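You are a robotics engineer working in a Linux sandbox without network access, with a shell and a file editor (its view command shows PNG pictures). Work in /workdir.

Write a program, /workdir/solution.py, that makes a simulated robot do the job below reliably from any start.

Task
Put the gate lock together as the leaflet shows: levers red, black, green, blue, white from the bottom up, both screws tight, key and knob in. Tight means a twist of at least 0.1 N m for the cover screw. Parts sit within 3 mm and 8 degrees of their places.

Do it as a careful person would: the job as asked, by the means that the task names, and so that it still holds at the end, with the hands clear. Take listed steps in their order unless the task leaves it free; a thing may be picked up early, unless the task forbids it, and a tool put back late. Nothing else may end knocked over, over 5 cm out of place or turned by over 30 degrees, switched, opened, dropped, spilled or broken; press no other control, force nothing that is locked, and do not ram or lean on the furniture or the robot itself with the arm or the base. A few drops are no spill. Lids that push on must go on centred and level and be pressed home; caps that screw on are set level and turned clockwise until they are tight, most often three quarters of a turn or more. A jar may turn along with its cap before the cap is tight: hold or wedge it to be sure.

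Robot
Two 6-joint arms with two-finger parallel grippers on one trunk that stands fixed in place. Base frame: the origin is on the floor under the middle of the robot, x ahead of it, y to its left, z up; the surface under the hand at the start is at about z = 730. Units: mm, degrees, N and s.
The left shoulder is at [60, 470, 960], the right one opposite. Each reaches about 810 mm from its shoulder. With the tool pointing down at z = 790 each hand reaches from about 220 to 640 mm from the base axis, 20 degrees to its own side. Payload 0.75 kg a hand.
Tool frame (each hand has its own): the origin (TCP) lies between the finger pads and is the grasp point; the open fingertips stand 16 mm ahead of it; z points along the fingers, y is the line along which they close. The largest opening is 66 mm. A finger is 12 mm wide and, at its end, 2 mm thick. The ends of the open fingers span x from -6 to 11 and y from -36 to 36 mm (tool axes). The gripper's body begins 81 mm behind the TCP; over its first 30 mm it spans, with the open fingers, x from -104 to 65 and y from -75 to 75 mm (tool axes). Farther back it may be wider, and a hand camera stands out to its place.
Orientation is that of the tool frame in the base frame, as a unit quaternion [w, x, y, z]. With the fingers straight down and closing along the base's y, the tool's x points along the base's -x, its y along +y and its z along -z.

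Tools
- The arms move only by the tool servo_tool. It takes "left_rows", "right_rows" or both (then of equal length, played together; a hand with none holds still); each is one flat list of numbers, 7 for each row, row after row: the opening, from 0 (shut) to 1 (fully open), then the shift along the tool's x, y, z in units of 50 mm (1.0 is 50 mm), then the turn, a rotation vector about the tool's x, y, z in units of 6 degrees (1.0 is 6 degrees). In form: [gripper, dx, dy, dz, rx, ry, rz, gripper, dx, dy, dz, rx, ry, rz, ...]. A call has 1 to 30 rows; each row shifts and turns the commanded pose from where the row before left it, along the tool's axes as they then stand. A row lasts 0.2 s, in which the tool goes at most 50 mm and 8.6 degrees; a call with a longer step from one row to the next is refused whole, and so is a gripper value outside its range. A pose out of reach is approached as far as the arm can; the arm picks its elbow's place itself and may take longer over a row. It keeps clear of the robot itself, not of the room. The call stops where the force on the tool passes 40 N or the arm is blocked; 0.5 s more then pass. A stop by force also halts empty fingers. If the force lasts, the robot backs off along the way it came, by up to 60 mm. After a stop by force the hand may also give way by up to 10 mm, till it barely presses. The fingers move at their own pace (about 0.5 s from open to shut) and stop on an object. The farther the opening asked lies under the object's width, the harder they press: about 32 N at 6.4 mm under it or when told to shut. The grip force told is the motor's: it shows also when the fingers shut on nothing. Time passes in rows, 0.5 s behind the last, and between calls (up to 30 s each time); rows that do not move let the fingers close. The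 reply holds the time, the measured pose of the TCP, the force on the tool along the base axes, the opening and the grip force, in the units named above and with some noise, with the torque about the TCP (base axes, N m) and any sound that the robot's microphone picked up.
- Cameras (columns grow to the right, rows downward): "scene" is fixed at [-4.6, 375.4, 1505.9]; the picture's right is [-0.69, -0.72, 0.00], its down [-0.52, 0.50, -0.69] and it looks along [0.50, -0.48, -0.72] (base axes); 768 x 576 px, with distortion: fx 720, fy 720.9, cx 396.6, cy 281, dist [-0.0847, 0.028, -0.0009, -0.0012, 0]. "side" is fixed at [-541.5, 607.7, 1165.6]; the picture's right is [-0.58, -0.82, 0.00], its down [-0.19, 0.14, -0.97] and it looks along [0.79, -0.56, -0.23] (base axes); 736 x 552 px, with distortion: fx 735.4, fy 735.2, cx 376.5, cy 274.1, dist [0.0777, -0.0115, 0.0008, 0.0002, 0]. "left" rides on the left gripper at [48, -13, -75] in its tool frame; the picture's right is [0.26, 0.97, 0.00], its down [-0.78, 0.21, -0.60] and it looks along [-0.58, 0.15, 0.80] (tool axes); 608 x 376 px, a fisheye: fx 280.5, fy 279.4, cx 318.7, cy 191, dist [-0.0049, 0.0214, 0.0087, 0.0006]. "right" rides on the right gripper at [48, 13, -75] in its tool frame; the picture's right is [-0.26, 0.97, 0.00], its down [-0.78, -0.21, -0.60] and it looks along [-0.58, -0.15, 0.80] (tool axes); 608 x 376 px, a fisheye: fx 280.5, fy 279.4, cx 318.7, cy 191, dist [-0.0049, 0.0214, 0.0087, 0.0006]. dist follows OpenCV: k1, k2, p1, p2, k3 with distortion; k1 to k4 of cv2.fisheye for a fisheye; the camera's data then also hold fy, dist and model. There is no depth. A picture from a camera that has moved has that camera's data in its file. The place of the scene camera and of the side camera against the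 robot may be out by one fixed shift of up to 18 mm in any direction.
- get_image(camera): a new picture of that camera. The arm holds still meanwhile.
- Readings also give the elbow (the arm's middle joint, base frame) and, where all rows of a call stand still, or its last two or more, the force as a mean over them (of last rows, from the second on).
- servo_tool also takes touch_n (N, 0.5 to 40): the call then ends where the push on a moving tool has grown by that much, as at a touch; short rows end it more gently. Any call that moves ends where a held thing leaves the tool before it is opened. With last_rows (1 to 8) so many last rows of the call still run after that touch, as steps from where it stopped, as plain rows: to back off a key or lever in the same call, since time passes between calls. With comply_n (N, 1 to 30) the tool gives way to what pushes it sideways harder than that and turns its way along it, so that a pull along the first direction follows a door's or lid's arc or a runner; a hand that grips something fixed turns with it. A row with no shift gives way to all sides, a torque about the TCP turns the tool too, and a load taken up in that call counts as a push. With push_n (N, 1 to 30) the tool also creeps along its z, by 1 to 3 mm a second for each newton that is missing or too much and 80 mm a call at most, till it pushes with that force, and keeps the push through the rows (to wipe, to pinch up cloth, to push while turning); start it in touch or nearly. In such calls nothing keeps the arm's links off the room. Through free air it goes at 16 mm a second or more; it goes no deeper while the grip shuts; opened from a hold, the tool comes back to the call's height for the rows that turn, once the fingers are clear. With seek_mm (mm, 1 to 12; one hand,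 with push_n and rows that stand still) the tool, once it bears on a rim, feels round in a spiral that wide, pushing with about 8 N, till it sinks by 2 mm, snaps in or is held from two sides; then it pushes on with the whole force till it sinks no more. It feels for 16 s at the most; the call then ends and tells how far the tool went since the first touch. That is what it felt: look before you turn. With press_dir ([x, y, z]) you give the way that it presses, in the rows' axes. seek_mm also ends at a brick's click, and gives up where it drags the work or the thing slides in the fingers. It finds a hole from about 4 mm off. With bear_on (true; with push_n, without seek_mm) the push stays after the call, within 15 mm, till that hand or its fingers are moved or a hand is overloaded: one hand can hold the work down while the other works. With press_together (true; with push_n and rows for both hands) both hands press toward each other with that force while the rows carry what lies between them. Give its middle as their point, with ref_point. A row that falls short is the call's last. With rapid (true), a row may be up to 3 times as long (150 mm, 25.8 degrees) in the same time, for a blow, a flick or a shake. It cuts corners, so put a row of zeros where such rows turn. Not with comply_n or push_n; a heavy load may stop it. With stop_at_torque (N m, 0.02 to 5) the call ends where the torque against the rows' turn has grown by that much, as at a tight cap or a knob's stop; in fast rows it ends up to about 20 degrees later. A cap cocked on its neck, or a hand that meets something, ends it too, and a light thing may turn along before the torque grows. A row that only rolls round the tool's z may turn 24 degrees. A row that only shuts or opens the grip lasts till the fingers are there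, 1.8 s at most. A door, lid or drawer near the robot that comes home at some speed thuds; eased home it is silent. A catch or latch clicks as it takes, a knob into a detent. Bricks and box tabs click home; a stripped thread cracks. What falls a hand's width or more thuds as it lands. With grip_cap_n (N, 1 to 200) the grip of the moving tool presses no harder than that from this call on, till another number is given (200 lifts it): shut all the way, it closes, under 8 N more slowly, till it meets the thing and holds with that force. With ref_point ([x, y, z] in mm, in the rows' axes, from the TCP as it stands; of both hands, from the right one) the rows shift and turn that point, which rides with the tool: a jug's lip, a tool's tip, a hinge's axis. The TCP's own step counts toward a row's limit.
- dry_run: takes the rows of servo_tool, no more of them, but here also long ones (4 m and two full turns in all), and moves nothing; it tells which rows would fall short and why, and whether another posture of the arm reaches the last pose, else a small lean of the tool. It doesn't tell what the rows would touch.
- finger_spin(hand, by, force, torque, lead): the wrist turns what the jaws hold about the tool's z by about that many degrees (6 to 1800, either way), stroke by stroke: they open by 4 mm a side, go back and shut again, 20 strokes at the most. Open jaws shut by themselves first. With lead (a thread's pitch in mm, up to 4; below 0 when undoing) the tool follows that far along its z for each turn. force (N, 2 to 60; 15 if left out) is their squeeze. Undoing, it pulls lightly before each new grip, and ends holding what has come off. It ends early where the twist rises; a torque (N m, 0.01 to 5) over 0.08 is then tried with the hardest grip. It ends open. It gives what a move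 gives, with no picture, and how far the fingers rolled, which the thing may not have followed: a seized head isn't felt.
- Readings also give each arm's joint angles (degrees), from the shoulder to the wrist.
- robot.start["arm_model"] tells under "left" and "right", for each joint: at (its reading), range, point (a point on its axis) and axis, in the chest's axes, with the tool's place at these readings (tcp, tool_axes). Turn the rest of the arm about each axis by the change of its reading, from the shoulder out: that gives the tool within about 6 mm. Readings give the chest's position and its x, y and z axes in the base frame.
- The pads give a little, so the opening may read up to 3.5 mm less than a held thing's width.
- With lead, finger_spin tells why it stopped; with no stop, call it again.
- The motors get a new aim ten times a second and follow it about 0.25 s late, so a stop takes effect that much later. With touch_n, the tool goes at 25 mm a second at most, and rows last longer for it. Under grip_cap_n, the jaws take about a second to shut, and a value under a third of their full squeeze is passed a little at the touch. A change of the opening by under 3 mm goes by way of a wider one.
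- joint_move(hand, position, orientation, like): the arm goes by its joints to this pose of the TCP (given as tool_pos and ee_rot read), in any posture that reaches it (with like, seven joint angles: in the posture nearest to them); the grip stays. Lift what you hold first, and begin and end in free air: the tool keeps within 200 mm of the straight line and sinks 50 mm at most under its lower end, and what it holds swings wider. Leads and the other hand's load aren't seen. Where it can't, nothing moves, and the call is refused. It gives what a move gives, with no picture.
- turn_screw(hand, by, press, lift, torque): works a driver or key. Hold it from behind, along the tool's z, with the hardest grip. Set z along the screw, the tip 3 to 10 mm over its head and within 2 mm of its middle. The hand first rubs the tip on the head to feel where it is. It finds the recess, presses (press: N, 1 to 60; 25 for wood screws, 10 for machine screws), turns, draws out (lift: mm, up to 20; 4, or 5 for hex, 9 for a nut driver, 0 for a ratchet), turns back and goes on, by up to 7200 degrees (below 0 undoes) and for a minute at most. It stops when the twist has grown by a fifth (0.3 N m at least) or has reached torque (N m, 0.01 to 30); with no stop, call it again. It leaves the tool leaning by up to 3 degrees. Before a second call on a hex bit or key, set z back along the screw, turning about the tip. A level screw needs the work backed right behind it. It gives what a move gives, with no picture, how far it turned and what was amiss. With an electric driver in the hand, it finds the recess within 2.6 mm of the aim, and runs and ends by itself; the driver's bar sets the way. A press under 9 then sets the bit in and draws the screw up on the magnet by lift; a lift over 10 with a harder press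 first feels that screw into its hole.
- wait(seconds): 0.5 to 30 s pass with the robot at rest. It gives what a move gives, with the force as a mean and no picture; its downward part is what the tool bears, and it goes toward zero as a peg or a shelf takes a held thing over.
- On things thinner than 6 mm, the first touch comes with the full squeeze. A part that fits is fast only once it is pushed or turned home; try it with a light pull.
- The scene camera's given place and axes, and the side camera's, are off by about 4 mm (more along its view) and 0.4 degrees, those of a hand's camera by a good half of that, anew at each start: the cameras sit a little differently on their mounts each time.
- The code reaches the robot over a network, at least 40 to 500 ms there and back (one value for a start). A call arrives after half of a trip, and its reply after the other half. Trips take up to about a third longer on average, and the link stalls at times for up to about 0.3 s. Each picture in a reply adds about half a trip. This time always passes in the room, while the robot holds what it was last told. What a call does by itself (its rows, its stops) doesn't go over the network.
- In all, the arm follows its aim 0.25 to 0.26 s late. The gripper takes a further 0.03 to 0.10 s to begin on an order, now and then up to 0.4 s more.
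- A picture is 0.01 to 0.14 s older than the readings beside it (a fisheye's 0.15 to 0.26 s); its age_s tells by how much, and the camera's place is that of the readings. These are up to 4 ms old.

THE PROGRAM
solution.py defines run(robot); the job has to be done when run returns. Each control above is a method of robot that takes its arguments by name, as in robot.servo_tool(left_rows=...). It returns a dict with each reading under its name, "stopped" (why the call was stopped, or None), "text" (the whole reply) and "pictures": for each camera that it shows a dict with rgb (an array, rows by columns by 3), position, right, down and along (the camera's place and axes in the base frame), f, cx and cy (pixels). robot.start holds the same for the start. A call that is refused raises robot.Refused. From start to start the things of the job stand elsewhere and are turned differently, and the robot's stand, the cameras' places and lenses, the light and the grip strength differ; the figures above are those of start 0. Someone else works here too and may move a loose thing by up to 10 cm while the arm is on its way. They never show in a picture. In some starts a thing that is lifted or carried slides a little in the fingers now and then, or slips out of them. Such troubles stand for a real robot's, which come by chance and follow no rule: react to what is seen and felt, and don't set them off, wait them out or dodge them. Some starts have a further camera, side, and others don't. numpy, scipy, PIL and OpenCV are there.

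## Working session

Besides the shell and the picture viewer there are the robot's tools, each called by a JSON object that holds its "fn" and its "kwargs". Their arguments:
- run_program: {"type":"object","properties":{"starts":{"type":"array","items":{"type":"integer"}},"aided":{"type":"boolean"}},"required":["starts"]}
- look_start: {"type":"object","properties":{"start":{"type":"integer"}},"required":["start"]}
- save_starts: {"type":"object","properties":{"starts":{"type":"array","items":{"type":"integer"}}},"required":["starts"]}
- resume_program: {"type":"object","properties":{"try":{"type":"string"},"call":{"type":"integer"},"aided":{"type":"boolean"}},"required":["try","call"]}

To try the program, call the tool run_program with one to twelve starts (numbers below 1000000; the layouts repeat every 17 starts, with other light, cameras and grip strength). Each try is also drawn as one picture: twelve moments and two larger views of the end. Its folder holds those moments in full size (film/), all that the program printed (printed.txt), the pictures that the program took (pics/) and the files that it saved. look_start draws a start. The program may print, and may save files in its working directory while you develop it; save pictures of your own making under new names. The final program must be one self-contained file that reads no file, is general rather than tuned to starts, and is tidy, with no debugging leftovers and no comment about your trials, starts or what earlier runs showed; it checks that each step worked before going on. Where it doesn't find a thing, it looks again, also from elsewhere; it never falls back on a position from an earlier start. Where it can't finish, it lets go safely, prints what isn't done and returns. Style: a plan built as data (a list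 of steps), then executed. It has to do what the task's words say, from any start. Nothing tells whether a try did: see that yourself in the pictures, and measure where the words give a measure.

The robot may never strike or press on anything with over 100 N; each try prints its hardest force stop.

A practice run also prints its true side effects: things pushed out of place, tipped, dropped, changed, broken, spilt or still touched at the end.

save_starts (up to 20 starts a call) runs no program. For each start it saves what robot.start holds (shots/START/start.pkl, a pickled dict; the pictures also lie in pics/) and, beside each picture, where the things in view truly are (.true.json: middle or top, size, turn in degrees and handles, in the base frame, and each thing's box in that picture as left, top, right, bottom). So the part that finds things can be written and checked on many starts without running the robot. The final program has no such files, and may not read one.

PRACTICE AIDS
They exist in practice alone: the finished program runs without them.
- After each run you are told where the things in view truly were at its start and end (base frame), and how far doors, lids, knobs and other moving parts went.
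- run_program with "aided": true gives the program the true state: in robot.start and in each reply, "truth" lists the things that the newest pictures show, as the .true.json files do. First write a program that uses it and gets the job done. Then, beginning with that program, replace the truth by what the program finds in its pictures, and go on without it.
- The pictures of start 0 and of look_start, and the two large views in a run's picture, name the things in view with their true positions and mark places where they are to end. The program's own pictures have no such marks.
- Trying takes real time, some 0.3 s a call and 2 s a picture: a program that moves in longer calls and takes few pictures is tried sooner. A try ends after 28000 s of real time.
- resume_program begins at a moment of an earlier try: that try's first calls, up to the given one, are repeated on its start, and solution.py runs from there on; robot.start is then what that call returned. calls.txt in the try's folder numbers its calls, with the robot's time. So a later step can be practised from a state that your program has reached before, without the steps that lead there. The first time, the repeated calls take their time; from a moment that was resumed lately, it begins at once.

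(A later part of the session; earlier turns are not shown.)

```bash
cd /workdir; cat src/65_finding.py src/70_scene.py
```

```text
# ---------------------------------------------------------------- finding things by their colours

CELL = 2
MAP_CORNER, MAP_SIZE = np.array([160, -720]), np.array([304, 592])


def colours(picture):
    """Logarithms of the brightness, and of red and blue against green."""
    red, green, blue = cv2.split(np.log(cv2.GaussianBlur(picture.rgb.astype(np.float32), (0, 0), 0.6) + 4))
    return cv2.merge([green, red - green, blue - green])


def table_colour(pictures):
    """The commonest colour in the middle of the table."""
    points = np.array(list(itertools.product(range(260, 640, 10), range(-520, 330, 10), [TABLE])))
    found = []
    for picture in pictures:
        pixels = picture.project(points)
        pixels = pixels[picture.inside(pixels) & ~picture.hidden(points, picture.fingers())].astype(int)
        found.append(colours(picture)[pixels[:, 1], pixels[:, 0]])
    return np.median(np.concatenate(found), 0)


def materials(picture):
    """How much each pixel looks like each material, from 0 to 255."""
    light, red, blue = cv2.split(colours(picture) - picture.arm.table_colour)
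    grey = rescale(blue, 0.06, 0.13) * rescale(blue, 0.5, 0.38) * rescale(red, -0.4, -0.3) * rescale(red, 0.3, 0.15)
    glare = rescale(picture.rgb.min(2).astype(np.float32), 190, 230)
    maps = {
        "anything": np.ones_like(light),
        "table": rescale(np.hypot(red, blue), 0.09, 0.05),
        "wood": rescale(np.hypot(red - 0.08, blue + 0.09), 0.09, 0.05),
        "ground": rescale(np.hypot(red - 0.03, (blue + 0.03) / 1.2), 0.14, 0.09) * (1 - glare),
        "dark": grey * rescale(light, 0.5, 0.1),
        "steel": np.maximum(grey * rescale(light, -1.3, -0.8), glare),
        "brass": np.maximum(rescale(blue, -0.15, -0.27) * rescale(red, 0.4, 0.3), 0.7 * glare),
        "red": rescale(red, 0.2, 0.35),
        "plastic": rescale(red, 0.2, 0.35),
        "shank": rescale(light, 0, -0.3),
        "green": rescale(red, -0.28, -0.42) * rescale(blue, 0.2, 0.05),
        "blue": rescale(blue, 0.33, 0.45),
        "white": np.maximum(grey, glare) * rescale(light, 0.1, 0.3),
        "black": grey * rescale(light, 0.2, 0)}
    return {name: (255 * value).astype(np.uint8) for name, value in maps.items()}


def clear_pixels(picture, solids):
    """The pixels that show neither the lens's rim nor one of the solids."""
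    height, width = picture.rgb.shape[:2]
    clear = picture.inside(np.mgrid[:width, :height].T).astype(np.uint8, order="C")
    for shape, pose in solids:
        for rings, _ in shape.pieces:
            corners = rings.reshape(-1, 3)
            points = apply(pose, (corners[:, None] + corners[::len(corners) // 8 + 1]).reshape(-1, 3) / 2)
            points = np.r_[points, apply(pose, corners)]
            points = points[unit(points - picture.eye) @ picture.pose[:3, 2] > 0.1]
            if len(points):
                cv2.fillConvexPoly(clear, cv2.convexHull(picture.project(points).round().astype(np.int32)), 0)
    return cv2.erode(clear, np.ones((5, 5)))


def probes(thing, rest):
    """For each material, points on top of a resting thing; and points around it, where the ground should show."""
    half, middle = int(thing.shape.radius) + 12, apply(rest, thing.shape.middle) * (1, 1, 0)
    pieces = sorted(((points - middle, kind) for points, kind in thing.pieces(rest)),
                    key=lambda piece: piece[0][:, 2].max())
    top = np.zeros((2 * half, 2 * half), np.uint8)
    for number, (points, _) in enumerate(pieces, 1):
        cv2.fillConvexPoly(top, cv2.convexHull((points[:, 1::-1] + half).round().astype(np.int32)), number)
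    heights = np.array([0] + [points[:, 2].max() - 0.15 * np.ptp(points[:, 2]) for points, _ in pieces])[top]
    ground = "table" if pieces[0][1] == "wood" else "ground"
    kinds = np.array([ground] + [kind for _, kind in pieces])[top]
    heights[top == 0] = np.median(heights[top > 0])
    near = cv2.distanceTransform((top == 0).astype(np.uint8), cv2.DIST_L2, 3) < 8
    random, groups = np.random.default_rng(0), {}
    for kind in sorted(set(kinds.flat) - {"hole", "pit"}):
        margin = 7 if kind == ground else 3
        cells = np.argwhere(cv2.erode((kinds == kind).astype(np.uint8), np.ones((margin, margin))) * near)
        cells = random.permutation(cells)[:36]
        if len(cells):
            groups[kind] = np.c_[cells - half, heights[tuple(cells.T)]]
    return groups, middle


class TopView:
    """Pictures laid together as seen from above, on planes at any height; the solids are left out."""

    def __init__(self, pictures, solids):
        self.views, self.sums = [], {}
        for picture in pictures:
            picture.materials = picture.materials or materials(picture)
            self.views.append((picture, clear_pixels(picture, solids + picture.fingers())))

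    def sum(self, material, height):
        if (material, height) not in self.sums:
            cells = np.mgrid[:MAP_SIZE[0]:8, :MAP_SIZE[1]:8].transpose(1, 2, 0) + 3.5
            points = np.insert(MAP_CORNER + CELL * cells, 2, TABLE + height, axis=2)
            total, size = 0, tuple(MAP_SIZE[::-1])
            for picture, clear in self.views:
                steepness = np.maximum(-unit(points - picture.eye)[..., 2], 0).astype(np.float32)
                total = total + (sample(picture.materials[material] * clear, cv2.resize(picture.project(points), size))
                                 * cv2.resize(steepness**4 / 255, size))
            self.sums[material, height] = total
        return self.sums[material, height]

    def share(self, material, height, unseen=0.0):
        return (self.sum(material, height) + 0.03 * unseen) / (self.sum("anything", height) + 0.03)

    def match(self, thing, rest, yaws):
        """For each yaw, a map of how well the colours agree with the thing's middle lying in each cell."""
        groups, middle = probes(thing, rest)
        pad, (rows, columns) = int(1.5 * thing.shape.radius + 18) // CELL + 1, MAP_SIZE
        layer = functools.cache(lambda kind, height: np.pad(self.share(kind, height, 0.3), pad))
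        for yaw in yaws:
            agreement = 1
            for kind, points in groups.items():
                total = np.zeros(MAP_SIZE, np.float32)
                for i, j, height in np.round(apply(turn("z", yaw), points) / (CELL, CELL, 4)).astype(int):
                    total += layer(kind, 4 * height)[pad + i:pad + i + rows, pad + j:pad + j + columns]
                agreement = agreement * total / len(points)
            yield turn("z", yaw) @ shift(*-middle) @ rest, agreement ** (1 / len(groups))

    def proposals(self, thing):
        """Poses where the colours agree with a thing, each with its agreement, the best first."""
        found, step = [], yaw_step(thing.shape)
        for rest in thing.rests:
            span = 360 / len(thing.turns) if rest[2, 2] > 0.9 else 360
            for pose, agreement in self.match(thing, rest, np.arange(0, span, step)):
                peaks = np.argwhere((agreement > 0.35) & (agreement == cv2.dilate(agreement, np.ones((9, 9)))))
                found += [(agreement[i, j], shift(*MAP_CORNER + (CELL * i, CELL * j), TABLE) @ pose) for i, j in peaks]
        return sorted(found, key=lambda proposal: -proposal[0])


def yaw_step(shape):
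    return np.clip(600 / shape.radius, 5, 15)


def footprints(solids):
    cells = np.zeros(MAP_SIZE, np.uint8)
    for shape, pose in solids:
        corners = np.round((apply(pose, shape.corners)[:, :2] - MAP_CORNER) / CELL).astype(np.int32)
        cv2.fillConvexPoly(cells, cv2.convexHull(corners[:, ::-1].copy()), 1)
    return cells > 0


def gaps(taken):
    """A map of the distance to the nearest taken cell."""
    return CELL * (cv2.distanceTransform((~taken).astype(np.uint8), cv2.DIST_L2, 3).clip(0, 500) - 0.5)


def look_up(cells, points):
    i, j = (np.clip((points[..., k] - MAP_CORNER[k]) / CELL + 0.5, 0, MAP_SIZE[k] - 1).astype(int) for k in (0, 1))
    return cells[i, j]


class Clutter:
    """Where the table is bare, and what else stands on it: low wooden stands, and higher things such as tools."""
    middle, radius = np.zeros(3), math.inf

    def __init__(self, pictures, solids):
        view = TopView(pictures, solids)
        bare = cv2.medianBlur(np.minimum(view.share("table", 0), view.share("table", 12)), 3) > 0.5
        other = (view.sum("anything", 12) > 0.05) & ~bare & (gaps(footprints(solids)) > 8)
        wooden = cv2.medianBlur(view.share("ground", 12), 5) > 0.5
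        _, regions = cv2.connectedComponents(cv2.morphologyEx(other.astype(np.uint8), cv2.MORPH_OPEN, np.ones((2, 2))))
        beyond = np.isin(regions, np.r_[0, regions[0], regions[-1], regions[:, 0], regions[:, -1]])
        self.gaps = {height: gaps(~beyond & cells) for height, cells in ((14, wooden), (32, ~wooden))}
        standing = footprints([(shape, pose) for shape, pose in solids if abs(pose[2, 3] - TABLE) < 2])
        self.bare = bare | (gaps(standing) < 12) & ~other

    def distance(self, points):
        return np.min([np.maximum(look_up(cells, points), points[:, 2] - TABLE - height)
                       for height, cells in self.gaps.items()], 0)


def height_map(solids, clutter):
    """How high everything stands over the table."""
    heights = np.where(clutter.gaps[14] < 0, 14, 0).astype(np.float32)
    pieces = [apply(pose, rings.reshape(-1, 3)) for shape, pose in solids for rings, kind in shape.pieces
              if kind not in ("hole", "pit")]
    for points in sorted(pieces, key=lambda points: points[:, 2].max()):
        cells = np.round((points[:, :2] - MAP_CORNER) / CELL).astype(np.int32)
        cv2.fillConvexPoly(heights, cv2.convexHull(cells[:, ::-1].copy()), points[:, 2].max() - TABLE)
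    return heights


class Tumble:
    """Finds a thing that may have fallen: lets it topple in many ways, and keeps those that fit the pictures.

    Poses are arrays of rotations and of places of the centre of mass.
    """

    def __init__(self, thing, pictures, heights):
        self.thing, self.heights, self.random = thing, heights, np.random.default_rng(0)
        shape, self.views = thing.shape, []
        self.index = self.random.permutation(len(shape.points))[:140]
        self.edges = shape.points[self.index] - thing.centre
        corners = shape.corners[ConvexHull(shape.corners).vertices]
        self.feet = np.r_[self.edges[:70], self.random.permutation(corners)[:30] - thing.centre]
        self.insides = {}
        for points, kind in thing.pieces(shift(*np.negative(thing.centre))):
            if kind not in ("hole", "pit"):
                some = self.random.permutation(0.6 * points + 0.4 * points.mean(0))[:8]
                self.insides[kind] = np.r_[self.insides.get(kind, some[:0]), some]
        for picture in pictures:
            picture.materials = picture.materials or materials(picture)
            self.views.append((picture, clear_pixels(picture, picture.fingers())))

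    def topple(self, rotations, places):
        """Tip each pose over its first point of contact, in ever smaller steps, and set it down."""
        for degrees in (20, 16, 12, 9, 7, 5, 4, 3, 2, 1.5, 1, 0):
            feet = self.feet @ rotations.transpose(0, 2, 1)
            needed = look_up(self.heights, feet + places[:, None]) - feet[..., 2]
            contact = feet[np.arange(len(feet)), needed.argmax(1)]
            rotations = Rotation.from_rotvec(unit(np.cross(contact, UP)) * math.radians(degrees)).as_matrix() @ rotations
        return rotations, np.c_[places[:, :2], TABLE + needed.max(1)]

    def rate(self, rotations, places, level):
        """How well each pose's edges show, and how well its colours do."""
        def spots(points):
            return picture.project(points @ rotations.transpose(0, 2, 1) + places[:, None])

        def cells(pixels):
            return tuple(np.clip(pixels[..., k] + 0.5, 0, clear.shape[1 - k] - 1).astype(int) for k in (1, 0))

        shape, index = self.thing.shape, self.index
        support, length, colours_seen = 0, 10, {kind: np.array([[0.0], [1.0]]) for kind in self.insides}
        for picture, clear in self.views:
            sight = unit(np.einsum("nji,nj->ni", rotations, picture.eye - places))
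            a, b = (sight @ normals[index].T for normals in shape.sides)
            pixels = spots(self.edges)
            along = spots(self.edges + shape.tangents[index]) - pixels
            direction = np.round(np.arctan2(-along[..., 0], along[..., 1]) * 12 / np.pi).astype(int) % 12
            at = cells(pixels)
            seen = clear[at] * np.where(shape.sharp[index], (a > 0) | (b > 0), a * b < 0)
            support += (picture.edge_response(level)[(direction, *at)] * seen).sum(1) / 255
            length += seen.sum(1)
            for kind, points in self.insides.items():
                at = cells(spots(points))
                colours_seen[kind] = colours_seen[kind] + [(picture.materials[kind][at] * clear[at]).sum(1) / 255,
                                                           clear[at].sum(1)]
        return support / length, np.mean([right / seen for right, seen in colours_seen.values()], 0)

    def best(self, rotations, places, level, groups):
        """The best pose in each of so many groups, the best of all first."""
        rates = np.concatenate([np.prod(self.rate(rotations[k:k + 1000], places[k:k + 1000], level), 0)
                                for k in range(0, len(places), 1000)]).reshape(groups, -1)
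        chosen = (np.arange(groups) * rates.shape[1] + rates.argmax(1))[np.argsort(-rates.max(1))]
        return rotations[chosen], places[chosen]

    def throw(self, pose, count):
        """Resting poses near the given one; half of them are turned much as it is."""
        spin = self.random.normal(size=(count, 3)) * self.random.choice((1, 3), (count, 1)) * np.radians((8, 8, 15))
        rotations = Rotation.from_rotvec(spin).as_matrix() @ pose[:3, :3]
        rotations[::2] = Rotation.from_quat(self.random.normal(size=(count // 2, 4))).as_matrix()
        scatter = self.random.normal(size=(count, 3)) * self.random.choice((15, 35, 60), (count, 1))
        return self.topple(rotations, apply(pose, self.thing.centre) + scatter)

    def proposals(self, pose):
        """Poses near the given one, each with the agreement of its colours, the best first."""
        rotations, places = map(np.concatenate, zip(*(self.throw(pose, 2000) for _ in range(20))))
        rotations, places = self.best(rotations, places, 0, 4000)
        for count, level, spread in ((300, 0, 4), (200, 0, 3), (120, 0, 2), (80, 1, 2), (50, 1, 1.2), (30, 1, 0.8)):
            noise = self.random.normal(size=(count * 30, 6)) * spread * (np.arange(count * 30) % 30 > 0)[:, None]
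            spins = Rotation.from_rotvec(noise[:, 3:] / self.thing.shape.radius * 1.5).as_matrix()
            rotations, places = self.best(spins @ rotations[:count].repeat(30, 0),
                                          places[:count].repeat(30, 0) + noise[:, :3] * (1, 1, 0.6), level, count)
        return [(agreement, frame(rotation, place) @ shift(*np.negative(self.thing.centre)))
                for agreement, rotation, place in zip(self.rate(rotations, places, 1)[1], rotations, places)]


# ---------------------------------------------------------------- the scene

FOUND = 0.3     # the least share of its edges that must show for a thing to count as found from afar
SEEN = 0.42     # the same from close by
SURE = 0.65     # the same where it isn't quite where it was expected


class Scene:
    """Where everything is, as far as the pictures have shown."""

    def __init__(self, arms):
        self.arms = arms
        self.calibration = Calibration(arms)
        self.things = {thing.name: thing for thing in lock_parts()}
        self.clutter = None

    def solids(self, *but):
        return [(thing.shape, thing.pose) for thing in self.things.values()
                if thing.pose is not None and thing not in but]

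    def obstacles(self, *but):
        """The robot's trunk, the clutter, and all but some things and what they carry."""
        left_out = [other for other in self.things.values() for thing in but if thing and thing.carries(other)]
        return self.solids(*left_out) + [(shape, frame()) for shape in (TRUNK, self.clutter) if shape]

    @staticmethod
    def clearance(points, solids, least):
        """The distance of the points from the solids, where it is less than the least so far."""
        for shape, pose in solids:
            local = apply(inv(pose), points)
            near = local[np.linalg.norm(local - shape.middle, axis=1) < shape.radius + max(least, 0) + 12]
            if len(near):
                least = min(least, shape.distance(near).min())
        return least

    def guess(self, thing, picture, slack):
        """A thing may be off by slack about its middle, and by what the calibration leaves open."""
        pose = thing.pose if thing.landmark is None else level(thing.pose, thing.landmark.pose[2, 3])
        pivot = frame(pose[:3, :3] if pose[2, 2] > 0.9 else None, apply(pose, thing.shape.middle))
        sigma = np.hypot(self.calibration.doubt(picture, pivot), slack)
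        return Guess(thing.shape, pose, pivot, sigma, self.solids(thing))

    def best_views(self, thing, pictures):
        """The pictures that show a fair part of a thing, each with the length of its edges."""
        solids = self.solids(thing)
        views = [(picture.outline(thing.shape, thing.pose, solids + picture.fingers())[3].sum(), picture)
                 for picture in pictures]
        most = max(length for length, _ in views)
        return sorted((view for view in views if view[0] > 0.2 * most), key=lambda view: -view[0])

    def candidates(self, thing, pictures, wanted):
        """Distinct poses worth a closer look: in its stand, and where the colours agree and there is room."""
        top, chosen = TABLE + thing.shape.corners[:, 2].max(), []
        solids = [(shape, pose) for shape, pose in self.solids() if pose[2, 3] < top]
        for agreement, pose in TopView(pictures, self.solids()).proposals(thing):
            if len(chosen) == 10 or chosen and agreement < 0.75 * chosen[0][0]:
                break
            near = [other for _, other in chosen if thing.distance(pose, other) < thing.shape.radius]
            if (len(near) < 4 and not any(thing.alike(pose, other) for other in near) and wanted(pose)
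                    and not thing.ruled_out(pose) and self.clearance(apply(pose, thing.shape.corners), solids, 0) > -4):
                chosen.append((agreement, pose))
        if thing.stand and thing.stand.pose is not None:
            chosen += [(1, thing.stand.pose @ turn("z", degrees) @ KEY_IN_BLOCK) for degrees in thing.stand.turns]
        return chosen

    def falls(self, thing, pictures):
        """Poses worth a closer look for a thing that may have fallen where it was lost."""
        solids = self.solids()
        proposals = Tumble(thing, pictures, height_map(solids, self.clutter)).proposals(thing.lost_at)
        chosen = []
        for agreement, pose in proposals:
            if len(chosen) < 6 and sum(thing.alike(pose, other) for _, other in chosen) < 2 and not thing.ruled_out(pose):
                guess = Guess(thing.shape, pose, pose @ shift(*thing.centre), (2, 2, 2, 3, 3, 3), solids)
                chosen.append((agreement, guess.search(pictures).pose))
        return chosen

    def best_of(self, thing, candidates, pictures, slack):
        """The candidate that its colours and edges bear out best: the share of its edges that show, and its pose."""
        tried = []
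        for agreement, pose in candidates:
            thing.put(pose)
            views = self.best_views(thing, pictures)[:3]
            support = sum(self.guess(thing, picture, slack).search([picture], keep=2).support for _, picture in views)
            tried.append((support / (40 + sum(length for length, _ in views)), agreement, pose))
        thing.put(None)
        return max(tried, key=lambda entry: entry[0] * entry[1], default=(0, 0, None))[::2]

    def find(self, thing, pictures, wanted=lambda pose: True, fallen=False):
        """Look for a lost thing where it may stand and, if it may have fallen, where it may lie."""
        slack = np.hypot((2.5, 2.5, 0.3, 0.3, 0.3, yaw_step(thing.shape) / 3), thing.wobble)
        score, pose = self.best_of(thing, self.candidates(thing, pictures, wanted), pictures, slack)
        if fallen and score < 0.75:
            other_score, other_pose = self.best_of(thing, self.falls(thing, pictures), pictures, slack)
            if other_score > max(score + 0.06, 0.45 * thing.plainness):
                score, pose, thing.wobble = other_score, other_pose, np.maximum(thing.wobble, (0, 0, 2, 2, 2, 0))
        if score > FOUND:
            thing.put(pose)
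            self.settle(thing, pictures, slack)
            if thing.home is None or thing.distance(thing.home, thing.pose) > 50:
                thing.home = thing.pose
        return score > FOUND

    def find_all(self, pictures):
        """The large things go first, to calibrate the arms; then everything is looked for in the sharper views."""
        for least in (60, 0):
            for thing in self.things.values():
                thing.lose()
            for thing in self.things.values():
                if thing.shape.radius > least:
                    self.find(thing, pictures, lambda pose: abs(pose[2, 3] - TABLE - thing.rests[0][2, 3]) < 1)
        self.clutter = Clutter(pictures, self.solids())

    def settle(self, thing, pictures, slack):
        """Fit a found thing in all pictures; a large one that lies level also calibrates the arms."""
        views, rest = [picture for _, picture in self.best_views(thing, pictures)], thing.pose
        steady = rest[2, 2] > 0.9 and not np.any(thing.wobble)
        if not steady or thing.shape.radius < 30:
            thing.put(self.guess(thing, views[0], slack).search(views[:5]).pose)
            thing.landmark = Landmark(level(thing.pose, rest[2, 3])) if steady else None
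            return
        thing.landmark = Landmark(rest)
        for picture in views:
            fit = self.guess(thing, picture, slack).search([picture])
            if fit.score > 0.5 and fit.support > 100:
                self.calibration.add(picture, thing.landmark, fit)
                self.calibration.solve(1)
                thing.put(thing.landmark.pose)
                for other in pictures:
                    other.update()
        for other in self.things.values():
            if other.landmark is not None and other.holder is None:
                other.put(other.landmark.pose)

    def see(self, thing, picture, slack=(2, 2, 0.6, 0.3, 0.3, 2), support=40):
        """Take a resting thing's pose from a picture, and improve the calibration with it."""
        fit = self.guess(thing, picture, slack).search_twice(picture, (6, 6, 0, 0, 0, 5))
        jumped = thing.distance(fit.pose, thing.pose) > 6
        if fit.score < thing.plainness * (SURE if jumped else SEEN) or fit.support < support:
            return False
        seen = inv(picture.tool) @ fit.pose
        if thing.landmark is not None and fit.score > SEEN + 0.08:
            if thing.distance(fit.pose, thing.landmark.pose) > 3:
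                thing.landmark = Landmark(level(fit.pose, thing.landmark.pose[2, 3]))
            self.calibration.add(picture, thing.landmark, fit)
            self.calibration.solve(1)
            picture.update()
        thing.put(picture.tool @ seen, thing.holder)
        return True

    def see_held(self, thing, picture):
        """Find how a part lies between the fingers; it may have slid or swung."""
        arm = picture.arm
        sway = np.repeat([1, np.clip(40 / thing.shape.radius, 1, 2.5)], 3)
        for swing in (0, 20, -20, 40, -40, 60, -60):
            pivot = picture.tool @ FINGERTIP @ turn("y", swing)
            fit = Guess(thing.shape, pivot @ inv(FINGERTIP) @ arm.as_gripped, pivot, sway * (1, 0.4, 1, 1, 2, 1),
                        self.solids(thing)).search_twice(picture, (4, 0.3, 4, 2, 10, 2))
            if fit.score > thing.plainness * (SURE - 0.1 if swing else SEEN):
                break
        else:
            return False
        if np.abs(untwist(inv(picture.tool @ arm.as_gripped) @ fit.pose)).max() > 3:
            arm.as_gripped = inv(picture.tool) @ fit.pose
        thing.put(fit.pose, arm)
        return True

    def see_offered(self, thing, picture):
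        """Find a thing that the other hand holds."""
        giver, pivot = thing.holder, thing.pose @ shift(*thing.centre)
        fit = Guess(thing.shape, thing.pose, pivot, (2.5, 2.5, 2.5, 0.3, 1.5, 1.5), finger_shadows(giver.pose, giver.width)
                    ).search_twice(picture, (7, 7, 7, 0, 3, 3))
        if fit.score < thing.plainness * SEEN:
            return False
        thing.put(fit.pose, giver)
        return True

    def see_tip(self, driver, screw, own, side):
        """How far the screwdriver's tip lies from a screw's head, by a picture along it and one from the side."""
        axis, tip, top, rows = driver.pose[:3, 0], apply(driver.pose, DRIVER_TIP), screw.pose @ shift(*SCREW_HEAD), []
        for picture, slack in ((own, 1), (side, 3)):
            sight = unit(tip - picture.eye)
            across = unit(np.cross(axis, sight))
            pose = frame(np.array([axis, across, np.cross(axis, across)]).T, tip)
            shank = Guess(SHANK, pose, pose, (1.5, 1.5 + slack, 0.5, 0.1, 0.1, 0.3 * slack)).search([picture])
            head = Guess(DOME, top, top, (slack, slack, slack, 1, 1, 0.1),
                         [(DRIVER, shank.pose @ inv(pose) @ driver.pose)]).search([picture])
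            if min(shank.score, head.score) < FOUND:
                return None
            miss = (shank.pose - head.pose)[:3, 3]
            rows += [(*normal, normal @ miss) for normal in (across, np.cross(sight, across))]
        rows = np.delete(rows, 1, 0)
        return np.linalg.solve(rows[:, :3], rows[:, 3])

    def see_seated(self, thing, picture, seat):
        """Find how a part lies on its holder, which has just been fitted in this picture."""
        pose = thing.holder.pose @ seat
        fit = Guess(thing.shape, pose, pose @ shift(*thing.shape.middle), (2.5, 1, 0.3, 0.3, 0.3, 2),
                    self.solids(thing)).search_twice(picture, (3, 3, 4, 5, 5, 6), 0.12)
        if fit.score < thing.plainness * SEEN or fit.support < 25:
            return False
        thing.put(fit.pose, thing.holder)
        if thing.nearly_round:
            self.see_turn(thing, picture)
        return True

    def see_turn(self, thing, picture, within=180):
        """Find how a nearly round part is turned about its own axis."""
        within = min(within, 180 // len(thing.turns))
        poses = [thing.pose @ turn("z", degrees) for degrees in sorted(range(-within, within, 9), key=abs)]
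        fits = [Guess(thing.shape.square_parts, pose, pose @ shift(*thing.centre), (0.3, 0.3, 0.3, 0.7, 0.7, 6),
                      self.solids(thing)).refine([picture], reaches=(3, 2, 2)) for pose in poses]
        fits[0].support += 2
        thing.put(max(fits, key=lambda fit: fit.support - 0.2 * fit.length).pose, thing.holder)
        if thing.holder is picture.arm:
            picture.arm.as_gripped = thing.local
```

```bash
cd /workdir; cat dev/harness.py dev/x0.py dev/dry.py dev/t3.py
```

```text
import pickle, sys, types, time, os, io, traceback
np.set_printoptions(precision=2,suppress=True,linewidth=200)
LOG=[]; STATE={'calls':0}
_m=types.ModuleType('solmod'); sys.modules['solmod']=_m
for _k,_v in list(globals().items()):
    if isinstance(_v,type) and _v.__module__==__name__:
        _v.__module__='solmod'; setattr(_m,_k,_v)
DBG=open('dbg.txt','w'); PICS=open('fitpics.bin','wb')
def dbg(*a): print(*a,file=DBG,flush=True)
T0=time.time(); LIMIT=40
class Timeout(BaseException): pass
class Proxy:
    def __init__(s,r): s.r=r; s.start=r.start; s.Refused=r.Refused; s.truth={}; s.note(r.start); s.t=r.start.get('time',0)
    def note(s,r):
        t=r.get('truth')
        if t is None: return
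        s.last=t['things'] if isinstance(t,dict) else t
        for x in s.last:
            k=x['name']
            if k=='cover screw': k=next(n for n in ('cover screw','cover screw2','x') if n=='x' or n not in s.truth or np.linalg.norm(np.array(s.truth[n]['centre'])-x['centre'])<5)
            o=s.truth.get(k)
            if o and k!='x' and np.linalg.norm(np.array(o['centre'])-x['centre'])>4 and k not in STATE.get('own',k): dbg('  MOVED',k,o['centre'],x['centre'],o['yaw'],x['yaw'])
            s.truth[k]=x
    def __getattr__(s,n):
        def f(**k):
            if time.time()-T0>60*LIMIT or os.path.exists('/workdir/STOP'): raise Timeout()
            r=getattr(s.r,n)(**k); STATE['calls']+=1; s.t=r.get('time',s.t)
            if n=='get_image': s.note(r)
            if n not in('get_image','servo_tool') or r.get('stopped') or 'sound' in r.get('text',''):
                dbg('  !!',n,STATE['calls'],r.get('stopped'),[l for l in r.get('text','').split('\n') if not l.startswith(('left_','right_','chest','time'))])
            return r
        return f
def shape_name(sh):
    for k,v in globals().items():
        if v is sh: return k
    return next((t.name for t in HANDS.scene.things.values() if t.shape is sh),'?')
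def packed(p):
    if not hasattr(p,'jpg'):
        b=cv2.imencode('.png',p.rgb)[1].tobytes(); p.jpg=(PICS.tell(),len(b)); PICS.write(b); PICS.flush()
    return p.jpg
_search=Guess.search
def search(self,pictures,*a,**k):
    if 'keep' in k: return _search(self,pictures,*a,**k)
    f=_search(self,pictures,*a,**k)
    if len(pictures)==1 and STATE.get('log'):
        p=pictures[0]; n=shape_name(self.shape)
        LOG.append(dict(call=STATE['calls'],name=n,rgb=packed(p),pose=p.pose,tool=p.tool,width=p.width,hand=p.arm.hand,guess=self.pose,pivot=self.pivot,sigma=self.sigma,solids=[(shape_name(a),b) for a,b in self.solids],fit=f.pose,score=f.score))
        dbg(f'   #{len(LOG)-1} c{STATE["calls"]} {n} {f.score:.2f}/{f.support:.0f}',untwist(inv(self.pivot)@f.pose@inv(self.pose)@self.pivot))
    return f
Guess.search=search
def wrap(cls,name,after):
    g=getattr(cls,name)
    def f(self,*a,**k):
        r=g(self,*a,**k); after(self,r,*a,**k); return r
    setattr(cls,name,f)
wrap(Hands,'lower',lambda s,r,arm,goal,*a,**k:dbg('  lower',-arm.offset_to(goal),arm.force))
wrap(Hands,'grope',lambda s,r,arm,goal,left,rad:dbg('  grope',rad,r,round(left,1),-arm.offset_to(goal),arm.force))
wrap(Hands,'approach',lambda s,r,g,goal,hs:dbg('  approach',hs[-1],-g.offset(goal)-hs[-1]*g.way,untwist(inv(g.above(goal,hs[-1]))@g.arm.pose)[3:]))
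wrap(Insert,'line_up',lambda s,r,h,g,b,goal:dbg('  lineup',-g.offset(goal()),g.arm.force,g.arm.q.round()))
wrap(Insert,'aim',lambda s,r,h,arm,b:dbg('  aim',untwist(inv(s.seat)@inv(b.pose)@arm.held.pose)))
wrap(Lay,'adjust',lambda s,r,h,g,b,goal:dbg('  adjusted',-g.offset(goal())@b.pose[:3,:3]))
wrap(Hands,'reach_for',lambda s,r,t,m:dbg('  reach',-m.arm.offset_to(t.pose@m.grasp.pose)))
wrap(Planner,'next_move',lambda s,m,t,g:dbg('  move',m and f'{m.arm.hand} lean {angle(m.grasp.pose[:3,2],-UP):.0f} w {m.grasp.width:.0f} cost {m.cost:.1f} {m.final} {m.start[:3,3]} {m.goal[:3,3]}'))
wrap(Arm,'grip',lambda s,r,o,**k:dbg('  grip',s.hand,round(o,1),'->',s.width,s.reply[s.hand+'_finger_force']))
def checkpoint(k):
    sc=HANDS.scene
    def ref(x): return x and (x.hand if isinstance(x,Arm) else x.name)
    st=dict(calls=STATE['calls'],arms={h:{a:v for a,v in vars(x).items() if a not in('robot','held','first_picture')}|{'reply':None} for h,x in HANDS.arms.items()},
        things={n:(ref(t.holder),{a:getattr(t,a) for a in('local','landmark','lost_at','home','turned','misses','rests','wobble','loose')}) for n,t in sc.things.items()},
        sight=[(a.hand,*r) for a,*r in sc.calibration.sightings],cov=sc.calibration.covariance,lying=HANDS.driver_hold,dhome=HANDS.driver_home,extra={a:v for a,v in vars(sc).items() if a not in('arms','things','calibration','pictures')})
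    import gzip; pickle.dump(st,gzip.open(f'ck{k}.pkl','wb',1))
def restore(path):
    import gzip; st=pickle.load(gzip.open(path,'rb')); sc=HANDS.scene; STATE['calls']=st['calls']; HANDS.driver_hold=st.get('lying'); HANDS.driver_home=st.get('dhome')
    for h,d in st['arms'].items(): vars(HANDS.arms[h]).update(d)
    for n,(holder,d) in st['things'].items():
        t=sc.things[n]; vars(t).update(d); t.holder=holder and (HANDS.arms.get(holder) or sc.things[holder])
        if holder in('case','cover') and n!='case': sc.things[holder].fitted.append(t)
        if holder in HANDS.arms: HANDS.arms[holder].held=t
    sc.calibration.sightings=[(HANDS.arms[h],*r) for h,*r in st['sight']]; sc.calibration.covariance=st['cov']; vars(sc).update(st['extra'])
def truth_poses(T):
    out={}
    M={'lock case':('case',(0,0)),'dead bolt':('bolt',(0,0)),'bevelled latch':('latch',(0,-6)),'brass ward ring':('ring',(0,0)),
       'brass follower':('follower',(-2.7,0)),'lock cover plate':('cover',(0,0)),'gate key':('key',(0,0)),'brass door knob':('knob',(0,0)),
       'screwdriver':('screwdriver',(0,0)),'cover screw':('first screw',(0,0)),'cover screw2':('second screw',(0,0))}
    for c in LEVERS: M[c+'-marked lock lever']=(c+' lever',(27.5,-LEVERS[c][0]/2))
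    for k,(n,o) in M.items():
        if k in T:
            t=T[k]; z=t['foot_top_z'][0] if n!='cover' else t['centre'][2]-7
            out[n]=shift(*t['centre'][:2],z)@turn('z',t['yaw'])@shift(-o[0],-o[1])
    return out
def begin(robot,resume=None):
    global HANDS,ROBOT
    ROBOT=Proxy(robot)
    if resume: ROBOT.start=pickle.load(open(os.path.dirname(resume)+'/start.pkl','rb'))
    pickle.dump(ROBOT.start,open('start.pkl','wb'))
    HANDS=Hands(ROBOT)
    if resume: restore(resume)
    return HANDS
def finish():
    pickle.dump(LOG,open('fits.pkl','wb')); import resource; print('cpu',round(time.process_time()),'MB',resource.getrusage(resource.RUSAGE_SELF).ru_maxrss//1000)
CALLS=[]
_send=Arm.send
def send(self,aims,rest=0,**o):
    a0,q0,t0=self.aim.copy(),self.q.copy(),self.robot.t
    r=_send(self,aims,rest,**o)
    CALLS.append(dict(call=STATE['calls'],hand=self.hand,aim0=a0,q0=q0,aims=np.array(aims),rest=rest,q=self.q.copy(),t0=t0,t=self.robot.t,force=self.force,held=self.held and self.held.name,stopped=r,pose=self.pose,tag=STATE.get('tag'),lagstate=self.lag.state.copy(),direction=self.direction.copy(),torque=self.reply[self.hand+'_wrist_torque']))
    return r
Arm.send=send
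_finish=finish
def finish(): pickle.dump(CALLS,open('calls.pkl','wb')); _finish()

wrap(Arm,'roll',lambda s,r,d,*a,**k:d>50 and dbg('  roll',d,(r or '')[:60],round(s.twist,3),round(s.q[5]),s.width,s.force,'before',[(x['centre'],x['yaw']) for x in ROBOT.last if x['name'] in('cover screw',) and x['centre'][2]>745]))
wrap(Scene,'see_seated',lambda s,r,t,p,seat:dbg('  seated',t.name,r,untwist(inv(seat)@t.local)))
wrap(Hands,'drag',lambda s,r,arm,step:dbg('  drag',step,arm.pose[:3,3],arm.force))
wrap(Scene,'best_of',lambda s,r,t,*a:STATE.get('log') and dbg('  best',t.name,round(r[0],2),r[1] is not None and untwist(r[1])))
wrap(Scene,'find',lambda s,r,t,*a:STATE.get('log') and dbg('  find',t.name,r,r and untwist(t.pose)))
wrap(Scene,'see_turn',lambda s,r,t,p,*a:dbg('  turn',round(heading(t.pose))))
def true_seat(step):
    '''true pose of the part against its seat, if the newest picture shows both'''
    name=getattr(step,'part',None); now={}
    for x in getattr(ROBOT,'last',[]): now.setdefault(x['name'],x)
    T=truth_poses(ROBOT.truth)
    if name is None or 'case' not in T: return ''
    if 'screw' in name: return [np.round([*apply(inv(T['case']),x['centre']),x['yaw']],1) for x in ROBOT.last if x['name']=='cover screw' and x['centre'][2]>745]
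    if name not in T: return '?'
    return untwist(inv(T['case']@(shift(z=29.4) if step.base=='cover' else frame())@step.seat)@T[name])[[0,1,2,5]].round(1)
TRUE={'bolt':'dead bolt','latch':'bevelled latch','ring':'brass ward ring','follower':'brass follower','cover':'lock cover plate','key':'gate key','knob':'brass door knob'}
RESUME=None; STEPS=None; FAILS=1; VARIANT=0
def main(robot):
    H=begin(robot,RESUME); fails=0
    for k in STEPS or range(len(PLAN)):
        st=PLAN[k]; checkpoint(k); dbg('STEP',k,st,'call',STATE['calls'],'t',H.robot.t,'wall',round(time.time()-T0)); part=getattr(st,'part','')
        STATE['own']=(TRUE.get(part),part.replace(' lever','-marked lock lever'))
        STATE['log']=k>0; c=STATE['calls']
        try: ok=carry_out(st,H)
        except Exception: ok=False; print(traceback.format_exc()[-600:])
        r=true_seat(st); dbg('  TRUE',k,part,r)
        if not ok:
            print('FAILED',k,'from call',c); fails+=1
            if fails>=FAILS or k in(0,11): break
            carry_out(Withdraw(),H)
    checkpoint(99); print('end',STATE['calls'],H.robot.t)
    carry_out(Withdraw(),H)
_recover=Hands.recover
def recover(s): dbg('  SETBACK',STATE['calls'],sys.exc_info()[1]); _recover(s)
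Hands.recover=recover

def run(robot):
    try: main(robot)
    except Setback as e: print('setback',e)
    except Timeout: print('TIMEOUT',STATE['calls'])
    except Exception: print(traceback.format_exc())
    finish()

'''kinematic dry run of the plan on surveyed scenes'''
from util import *
import sys,lock,traceback
def install(sc):
    for a in sc.arms:
        a.lag=Lag(a.hand); a.robot=None; a.held=None; a.as_gripped=None; a.opening=66; a.twist=0; a.guess_aim()
    old=sc.things; sc.things={t.name:t for t in lock_parts()}
    for n,t in sc.things.items(): t.local,t.home,t.landmark=old[n].local,old[n].local,old[n].landmark
N={'calls':0,'rows':0,'looks':0}; OUT=[]
def play(s,rows,**o):
    N['calls']+=1; N['rows']+=len(rows); q=s.aim.copy()
    for _ in range(3): q=s.aim-s.lag.predict(q,s.direction)
    s.q=q; s.width=max(s.opening,s.held_width if s.held else 0); s.twist=0.15
Arm.play=play
def body(a,q):
    f=joint_frames(a.hand,q); return np.r_[apply(a.true_pose(q),np.r_[hand_points(a.width)[:156:5],hand_points(a.width)[156:]]),np.linspace(f[2][:3,3],f[4][:3,3],6)]
_follow=Arm.follow
def follow(s,path,*a,**k):
    qs=[s.q]+list(path); m=min(min((q-JOINT_LOW).min(),(JOINT_HIGH-q).min()) for q in path)
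    if m<0: OUT.append(f'LIM{m:.0f}')
    solids=SC.solids(*[t for t in SC.things.values() if s.held and s.held.carries(t)]); worst=9
    for p,q in zip(qs,qs[1:]):
        for x in np.linspace(p,q,2+int(np.abs(p-q).max()/4))[1:]:
            worst=min(worst,SC.clearance(apply(s.true_pose(x),hand_points(s.opening or s.width)),solids,9))
    o=next(a for a in SC.arms if a is not s); op=body(o,o.q); gap=999
    for p,q in zip(qs,qs[1:]):
        for x in np.linspace(p,q,2+int(np.abs(p-q).max()/5))[1:]:
            gap=min(gap,np.linalg.norm(body(s,x)[:,None]-op,axis=2).min())
    if gap<45: OUT.append(f'GAP{gap:.0f}')
    if worst<-1.5 and s.opening>0: OUT.append(f'HIT{worst:.0f}')
    return _follow(s,path,*a,**k)
Arm.follow=follow
def look(s): N['looks']+=1
Arm.look=look
Scene.see=Scene.see_held=lambda s,*a:True
Scene.see_turn=lambda s,*a:None; Scene.see_seated=lambda s,*a:True
lock.grips=lambda a,w:True
def loc(s,n):
    t=s.scene.things[n]
    if t.pose is None: raise Setback('lost '+n)
    return t
Hands.locate=loc
_pick=Hands.pick
def pick(s,t,m):
    OUT.append(f'{"" if t.name==PART else t.name[:4]+"@"}{m.arm.hand[0]}{angle(m.grasp.pose[:3,2],-UP):.0f}{"*" if m.grasp.width!=t.grasps[0].width else ""}/{m.cost:.0f}'); _pick(s,t,m)
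Hands.pick=pick
_drag=Hands.drag
def drag(s,a,step): OUT.append(f'drag{np.linalg.norm(step):.0f}'); _drag(s,a,step)
Hands.drag=drag
_st=Planner.stance
def over(a,h,t):
    r=_st(a,h,t); OUT.append(f'{r[0].hand[0]}{angle(r[1][:3,2],-UP):.0f}@{reach(r[0].hand,h):.0f}'); return r
Planner.stance=staticmethod(over)
_sv=Planner.side_view
def sv(s,a,p):
    r=_sv(s,a,p); OUT.append(f'view{np.linalg.norm(apply(r[0],a.mount[:3,3])-apply(p.pose,SCREW_HEAD)):.0f}l{angle(r[0][:3,2],-UP):.0f}'); return r
Planner.side_view=sv
_ho=Hands.hand_over
def ho(s,*a):
    n=len(OUT); _ho(s,*a); del OUT[n:]
Hands.hand_over=ho
Scene.see_offered=lambda s,*a:True
Scene.see_tip=lambda s,d,sc,*p:apply(d.pose,DRIVER_TIP)-apply(sc.pose,SCREW_HEAD)
Tighten.stroke=lambda s,h,a:OUT.append(f'q{a.q[5]:.0f}') or True
lock.dbg=lambda *a:None
if __name__=='__main__':
  for s in map(int,sys.argv[1].split(',')):
    SC,P,G=pickle.load(open(f'sc{s}.pkl','rb')); install(SC); t=time.process_time()
    H=Hands.__new__(Hands); H.scene=SC; H.arms={a.hand:a for a in SC.arms}; H.planner=Planner(SC); H.driver_home=None; line=[]
    for k in N: N[k]=0
    for st in PLAN[1:]+[Withdraw()]:
        if len(sys.argv)>2 and PLAN.index(st) in range(1,10) if st in PLAN else 0:
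            SC.things[st.part].put(SC.things[st.base].pose@st.seat,SC.things[st.base]); continue
        PART=getattr(st,'part',''); OUT.clear()
        try: st.run(H)
        except Setback as e:
            OUT.append(f'FAIL({e})')
            for a in SC.arms:
                if a.held: a.held.put(a.held.pose); a.hold(None)
            if isinstance(st,Insert): SC.things[st.part].put(SC.things[st.base].pose@st.seat,SC.things[st.base])
        line.append((PART[:3] if isinstance(st,Insert) else type(st).__name__[:2])+':'+'>'.join(dict.fromkeys(OUT)))
    print(s,' '.join(line),N,round(time.process_time()-t),flush=True)
from dry import *
import json
SC,P,G=pickle.load(open('sc11.pkl','rb')); install(SC); r=SC.things['ring']; pl=Planner(SC)
b=pl.blocker(r); print(b and b.name); c=SC.things['cover']; sp=pl.free_spots(c); print(len(sp),[untwist(s)[[0,1,5]] for s in sp[:5]], len(pl.first_holds(c)))
for t in ('bolt',):
    SC.things[t].put(SC.things['case'].pose@shift(30,-2,4),SC.things['case'])
sp=pl.free_spots(c); print(len(sp),[untwist(s)[[0,1,5]] for s in sp[:25]], pl.move_aside(c,r.pose))
cv2.imwrite('/workdir/m1.png',cv2.resize(np.clip(pl.room(c)*3,0,255).astype(np.uint8)[::-1,::-1],None,fx=2,fy=2))
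SC,P,G=pickle.load(open('sc13.pkl','rb')); install(SC); r=SC.things['ring']; pl=Planner(SC)
blk=SC.things['key block']; key=SC.things['key']; key.put(key.pose,blk); kn=SC.things['knob']; kn.put(kn.pose,blk); p0=blk.pose
print(untwist(SC.things['case'].pose))
for knob in (1,0):
  if not knob: kn.put(None)
  for dx,dy in ((0,0),(-20,0),(-30,0),(-45,0),(-32,32),(-32,-32),(0,-45),(0,45)):
    blk.put(shift(dx,dy)@p0); h=pl.holds(r,r.pose)
    print(knob,dx,dy,[(round(angle(g.pose[:3,2],-UP)),round(c,1)) for (a,g),(c,_) in h.items()], round(SC.clearance(apply(blk.pose,blk.shape.points),SC.obstacles(blk),20)))
print([x['name'] for x in json.load(open(glob.glob('/workdir/shots/13/*/*scene*.true.json')[0]))['things']] if glob.glob('/workdir/shots/13/*/*scene*.true.json') else '')
```

```bash
cd /workdir; ls shots/13 shots/13/pics shots/11/pics; cat shots/13/pics/*scene*.true.json | head -c 3500; cd dev; OMP_NUM_THREADS=1 timeout 300 python3 t3.py
```

```text
shots/11/pics:
000_left.json
000_left.png
000_left.true.json
000_right.json
000_right.png
000_right.true.json
000_scene.json
000_scene.png
000_scene.true.json
000_side.json
000_side.png
000_side.true.json

shots/13:
pics
start.pkl

shots/13/pics:
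000_left.json
000_left.png
000_left.true.json
000_right.json
000_right.png
000_right.true.json
000_scene.json
000_scene.png
000_scene.true.json
000_side.json
000_side.png
000_side.true.json
{"time_s": 0.0, "things": [{"name": "lock case", "centre": [445.0, -129.0, 748.0], "size": [170.0, 120.0, 37.0], "yaw": -70.0, "tilt": 0, "foot_top_z": [730.0, 767.0], "box": [377, 251, 504, 348]}, {"name": "dead bolt", "centre": [445.0, -352.0, 742.0], "size": [156.0, 26.0, 25.0], "yaw": -95.0, "tilt": 0, "foot_top_z": [730.0, 755.0], "box": [505, 230, 588, 274]}, {"name": "brass ward ring", "centre": [634.0, -55.0, 734.0], "size": [19.0, 19.0, 9.0], "yaw": -170.0, "tilt": 0, "foot_top_z": [730.0, 739.0], "box": [329, 257, 336, 264]}, {"name": "red-marked lock lever", "centre": [454.0, 216.0, 746.0], "size": [77.0, 36.0, 4.0], "yaw": -96.0, "tilt": 0, "foot_top_z": [744.0, 748.0], "box": [194, 365, 259, 402]}, {"name": "black-marked lock lever", "centre": [301.0, 231.0, 746.0], "size": [77.0, 32.0, 4.0], "yaw": -96.0, "tilt": 0, "foot_top_z": [744.0, 748.0], "box": [234, 444, 308, 491]}, {"name": "green-marked lock lever", "centre": [507.0, 211.0, 746.0], "size": [77.0, 34.0, 4.0], "yaw": -96.0, "tilt": 0, "foot_top_z": [744.0, 748.0], "box": [183, 343, 244, 378]}, {"name": "blue-marked lock lever", "centre": [352.0, 226.0, 746.0], "size": [77.0, 33.0, 4.0], "yaw": -96.0, "tilt": 0, "foot_top_z": [744.0, 748.0], "box": [219, 415, 290, 458]}, {"name": "white-marked lock lever", "centre": [402.0, 221.0, 746.0], "size": [77.0, 38.0, 4.0], "yaw": -96.0, "tilt": 0, "foot_top_z": [744.0, 748.0], "box": [206, 389, 274, 430]}, {"name": "bevelled latch", "centre": [283.0, -248.0, 742.0], "size": [144.0, 32.0, 24.0], "yaw": -95.0, "tilt": 0, "foot_top_z": [730.0, 754.0], "box": [530, 299, 612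, 352]}, {"name": "brass follower", "centre": [431.0, 135.0, 743.0], "size": [27.0, 22.0, 25.0], "yaw": -118.0, "tilt": 0, "foot_top_z": [730.0, 755.0], "box": [281, 360, 302, 384]}, {"name": "lock cover plate", "centre": [579.0, -383.0, 749.0], "size": [170.0, 120.0, 15.0], "yaw": -99.0, "tilt": 7, "foot_top_z": [730.0, 769.0], "box": [448, 195, 562, 235]}, {"name": "gate key", "centre": [575.0, -30.0, 779.0], "size": [10.0, 36.0, 86.0], "yaw": -90.0, "tilt": 0, "foot_top_z": [736.0, 822.0], "box": [330, 235, 347, 275]}, {"name": "brass door knob", "centre": [575.0, -130.0, 773.0], "size": [46.0, 46.0, 75.0], "yaw": -90.0, "tilt": 0, "foot_top_z": [736.0, 811.0], "box": [378, 219, 407, 253]}, {"name": "cover screw", "centre": [510.0, -3.0, 742.0], "size": [11.0, 11.0, 24.0], "yaw": -110.0, "tilt": 0, "foot_top_z": [730.0, 754.0], "box": [344, 298, 351, 314]}, {"name": "cover screw", "centre": [610.0, 185.0, 742.0], "size": [11.0, 11.0, 24.0], "yaw": -149.0, "tilt": 0, "foot_top_z": [730.0, 754.0], "box": [198, 309, 206, 325]}, {"name": "cross screwdriver", "centre": [305.0, -27.0, 745.0], "size": [204.0, 34.0, 31.0], "yaw": -96.0, "tilt": 0, "foot_top_z": [730.0, 761.0], "handles": [[310.0, 30.0, 745.0]], "box": [376, 354, 510, 412]}]}cover
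90 [array([570., 175., -90.]), array([570., 200., -90.]), array([520., 300., -45.]), array([520., 300., 135.]), array([545., 300.,   0.])] 14
90 [array([570., 175., -90.]), array([570., 200., -90.]), array([520., 300., -45.]), array([520., 300., 135.]), array([545., 300.,   0.]), array([545., 300.,  90.]), array([545., 300., 135.]), array([545., 300., 180.]), array([545., 300., -90.]), array([545., 300., -45.]), array([570., 275.,   0.]), array([570., 275., 180.]), array([520., 275.,   0.]), array([520., 275., 180.]), array([570., 300.,   0.]), array([570., 300.,  90.]), array([570., 300., 135.]), array([570., 300., 180.]), array([570., 300., -90.]), array([570., 300., -45.]), array([545., 275.,   0.]), array([545., 275., 180.]), array([545., 300.,  45.]), array([ 545.,  300., -135.]), array([520., 300.,   0.])] None
[ 445.97 -135.84  730.      0.      0.    -70.57]
1 0 0 [] 12
1 -20 0 [] -1
1 -30 0 [] -4
1 -45 0 [(42, np.float64(8.3))] -4
1 -32 32 [] -2
1 -32 -32 [(42, np.float64(5.3))] -4
1 0 -45 [] 12
1 0 45 [] -1
0 0 0 [] 12
0 -20 0 [(42, np.float64(5.3))] -1
0 -30 0 [(42, np.float64(5.3))] -4
0 -45 0 [(42, np.float64(5.3))] -4
0 -32 32 [(42, np.float64(5.3))] -2
0 -32 -32 [(42, np.float64(5.3))] -4
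0 0 -45 [] 12
0 0 45 [] -1
['lock case', 'dead bolt', 'brass ward ring', 'red-marked lock lever', 'black-marked lock lever', 'green-marked lock lever', 'blue-marked lock lever', 'white-marked lock lever', 'bevelled latch', 'brass follower', 'lock cover plate', 'gate key', 'brass door knob', 'cover screw', 'cover screw', 'cross screwdriver']
```

{"fn": "look_start", "kwargs": {"start": 13}}

```text
time: 0.0
left_tool_pos: [307.6, 174.5, 1057.2]
left_ee_rot: [-0.005, 0.001, 1.0, 0.006]
left_force: [0.3, 0.3, -0.1]
left_wrist_torque: [-0.03, -0.01, 0.01]
left_width: 65.6
left_finger_force: 0.2
left_joint angles: [50.0, 5.6, 0.0, 83.5, 0.0, 91.7, 49.9]
left_elbow: [117.7, 402.3, 1252.1]
right_tool_pos: [321.3, -144.8, 1036.7]
right_ee_rot: [-0.006, -0.002, 1.0, -0.005]
right_force: [-0.2, -0.6, 0.1]
right_wrist_torque: [0.0, 0.0, -0.01]
right_width: 65.7
right_finger_force: 0.2
right_joint angles: [51.2, 12.0, 0.0, 79.0, 0.1, 90.0, 50.9]
right_elbow: [136.5, -376.8, 1241.8]
chest position: [0.1, -0.1, 960.0]
chest axes: [[1.0, 0.0, 0.0], [0.0, 1.0, 0.0], [0.0, 0.0, 1.0]]
pictures: runs/062_start13/pics/000_scene.png, runs/062_start13/pics/000_right.png, runs/062_start13/pics/000_left.png, runs/062_start13/pics/000_side.png
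```

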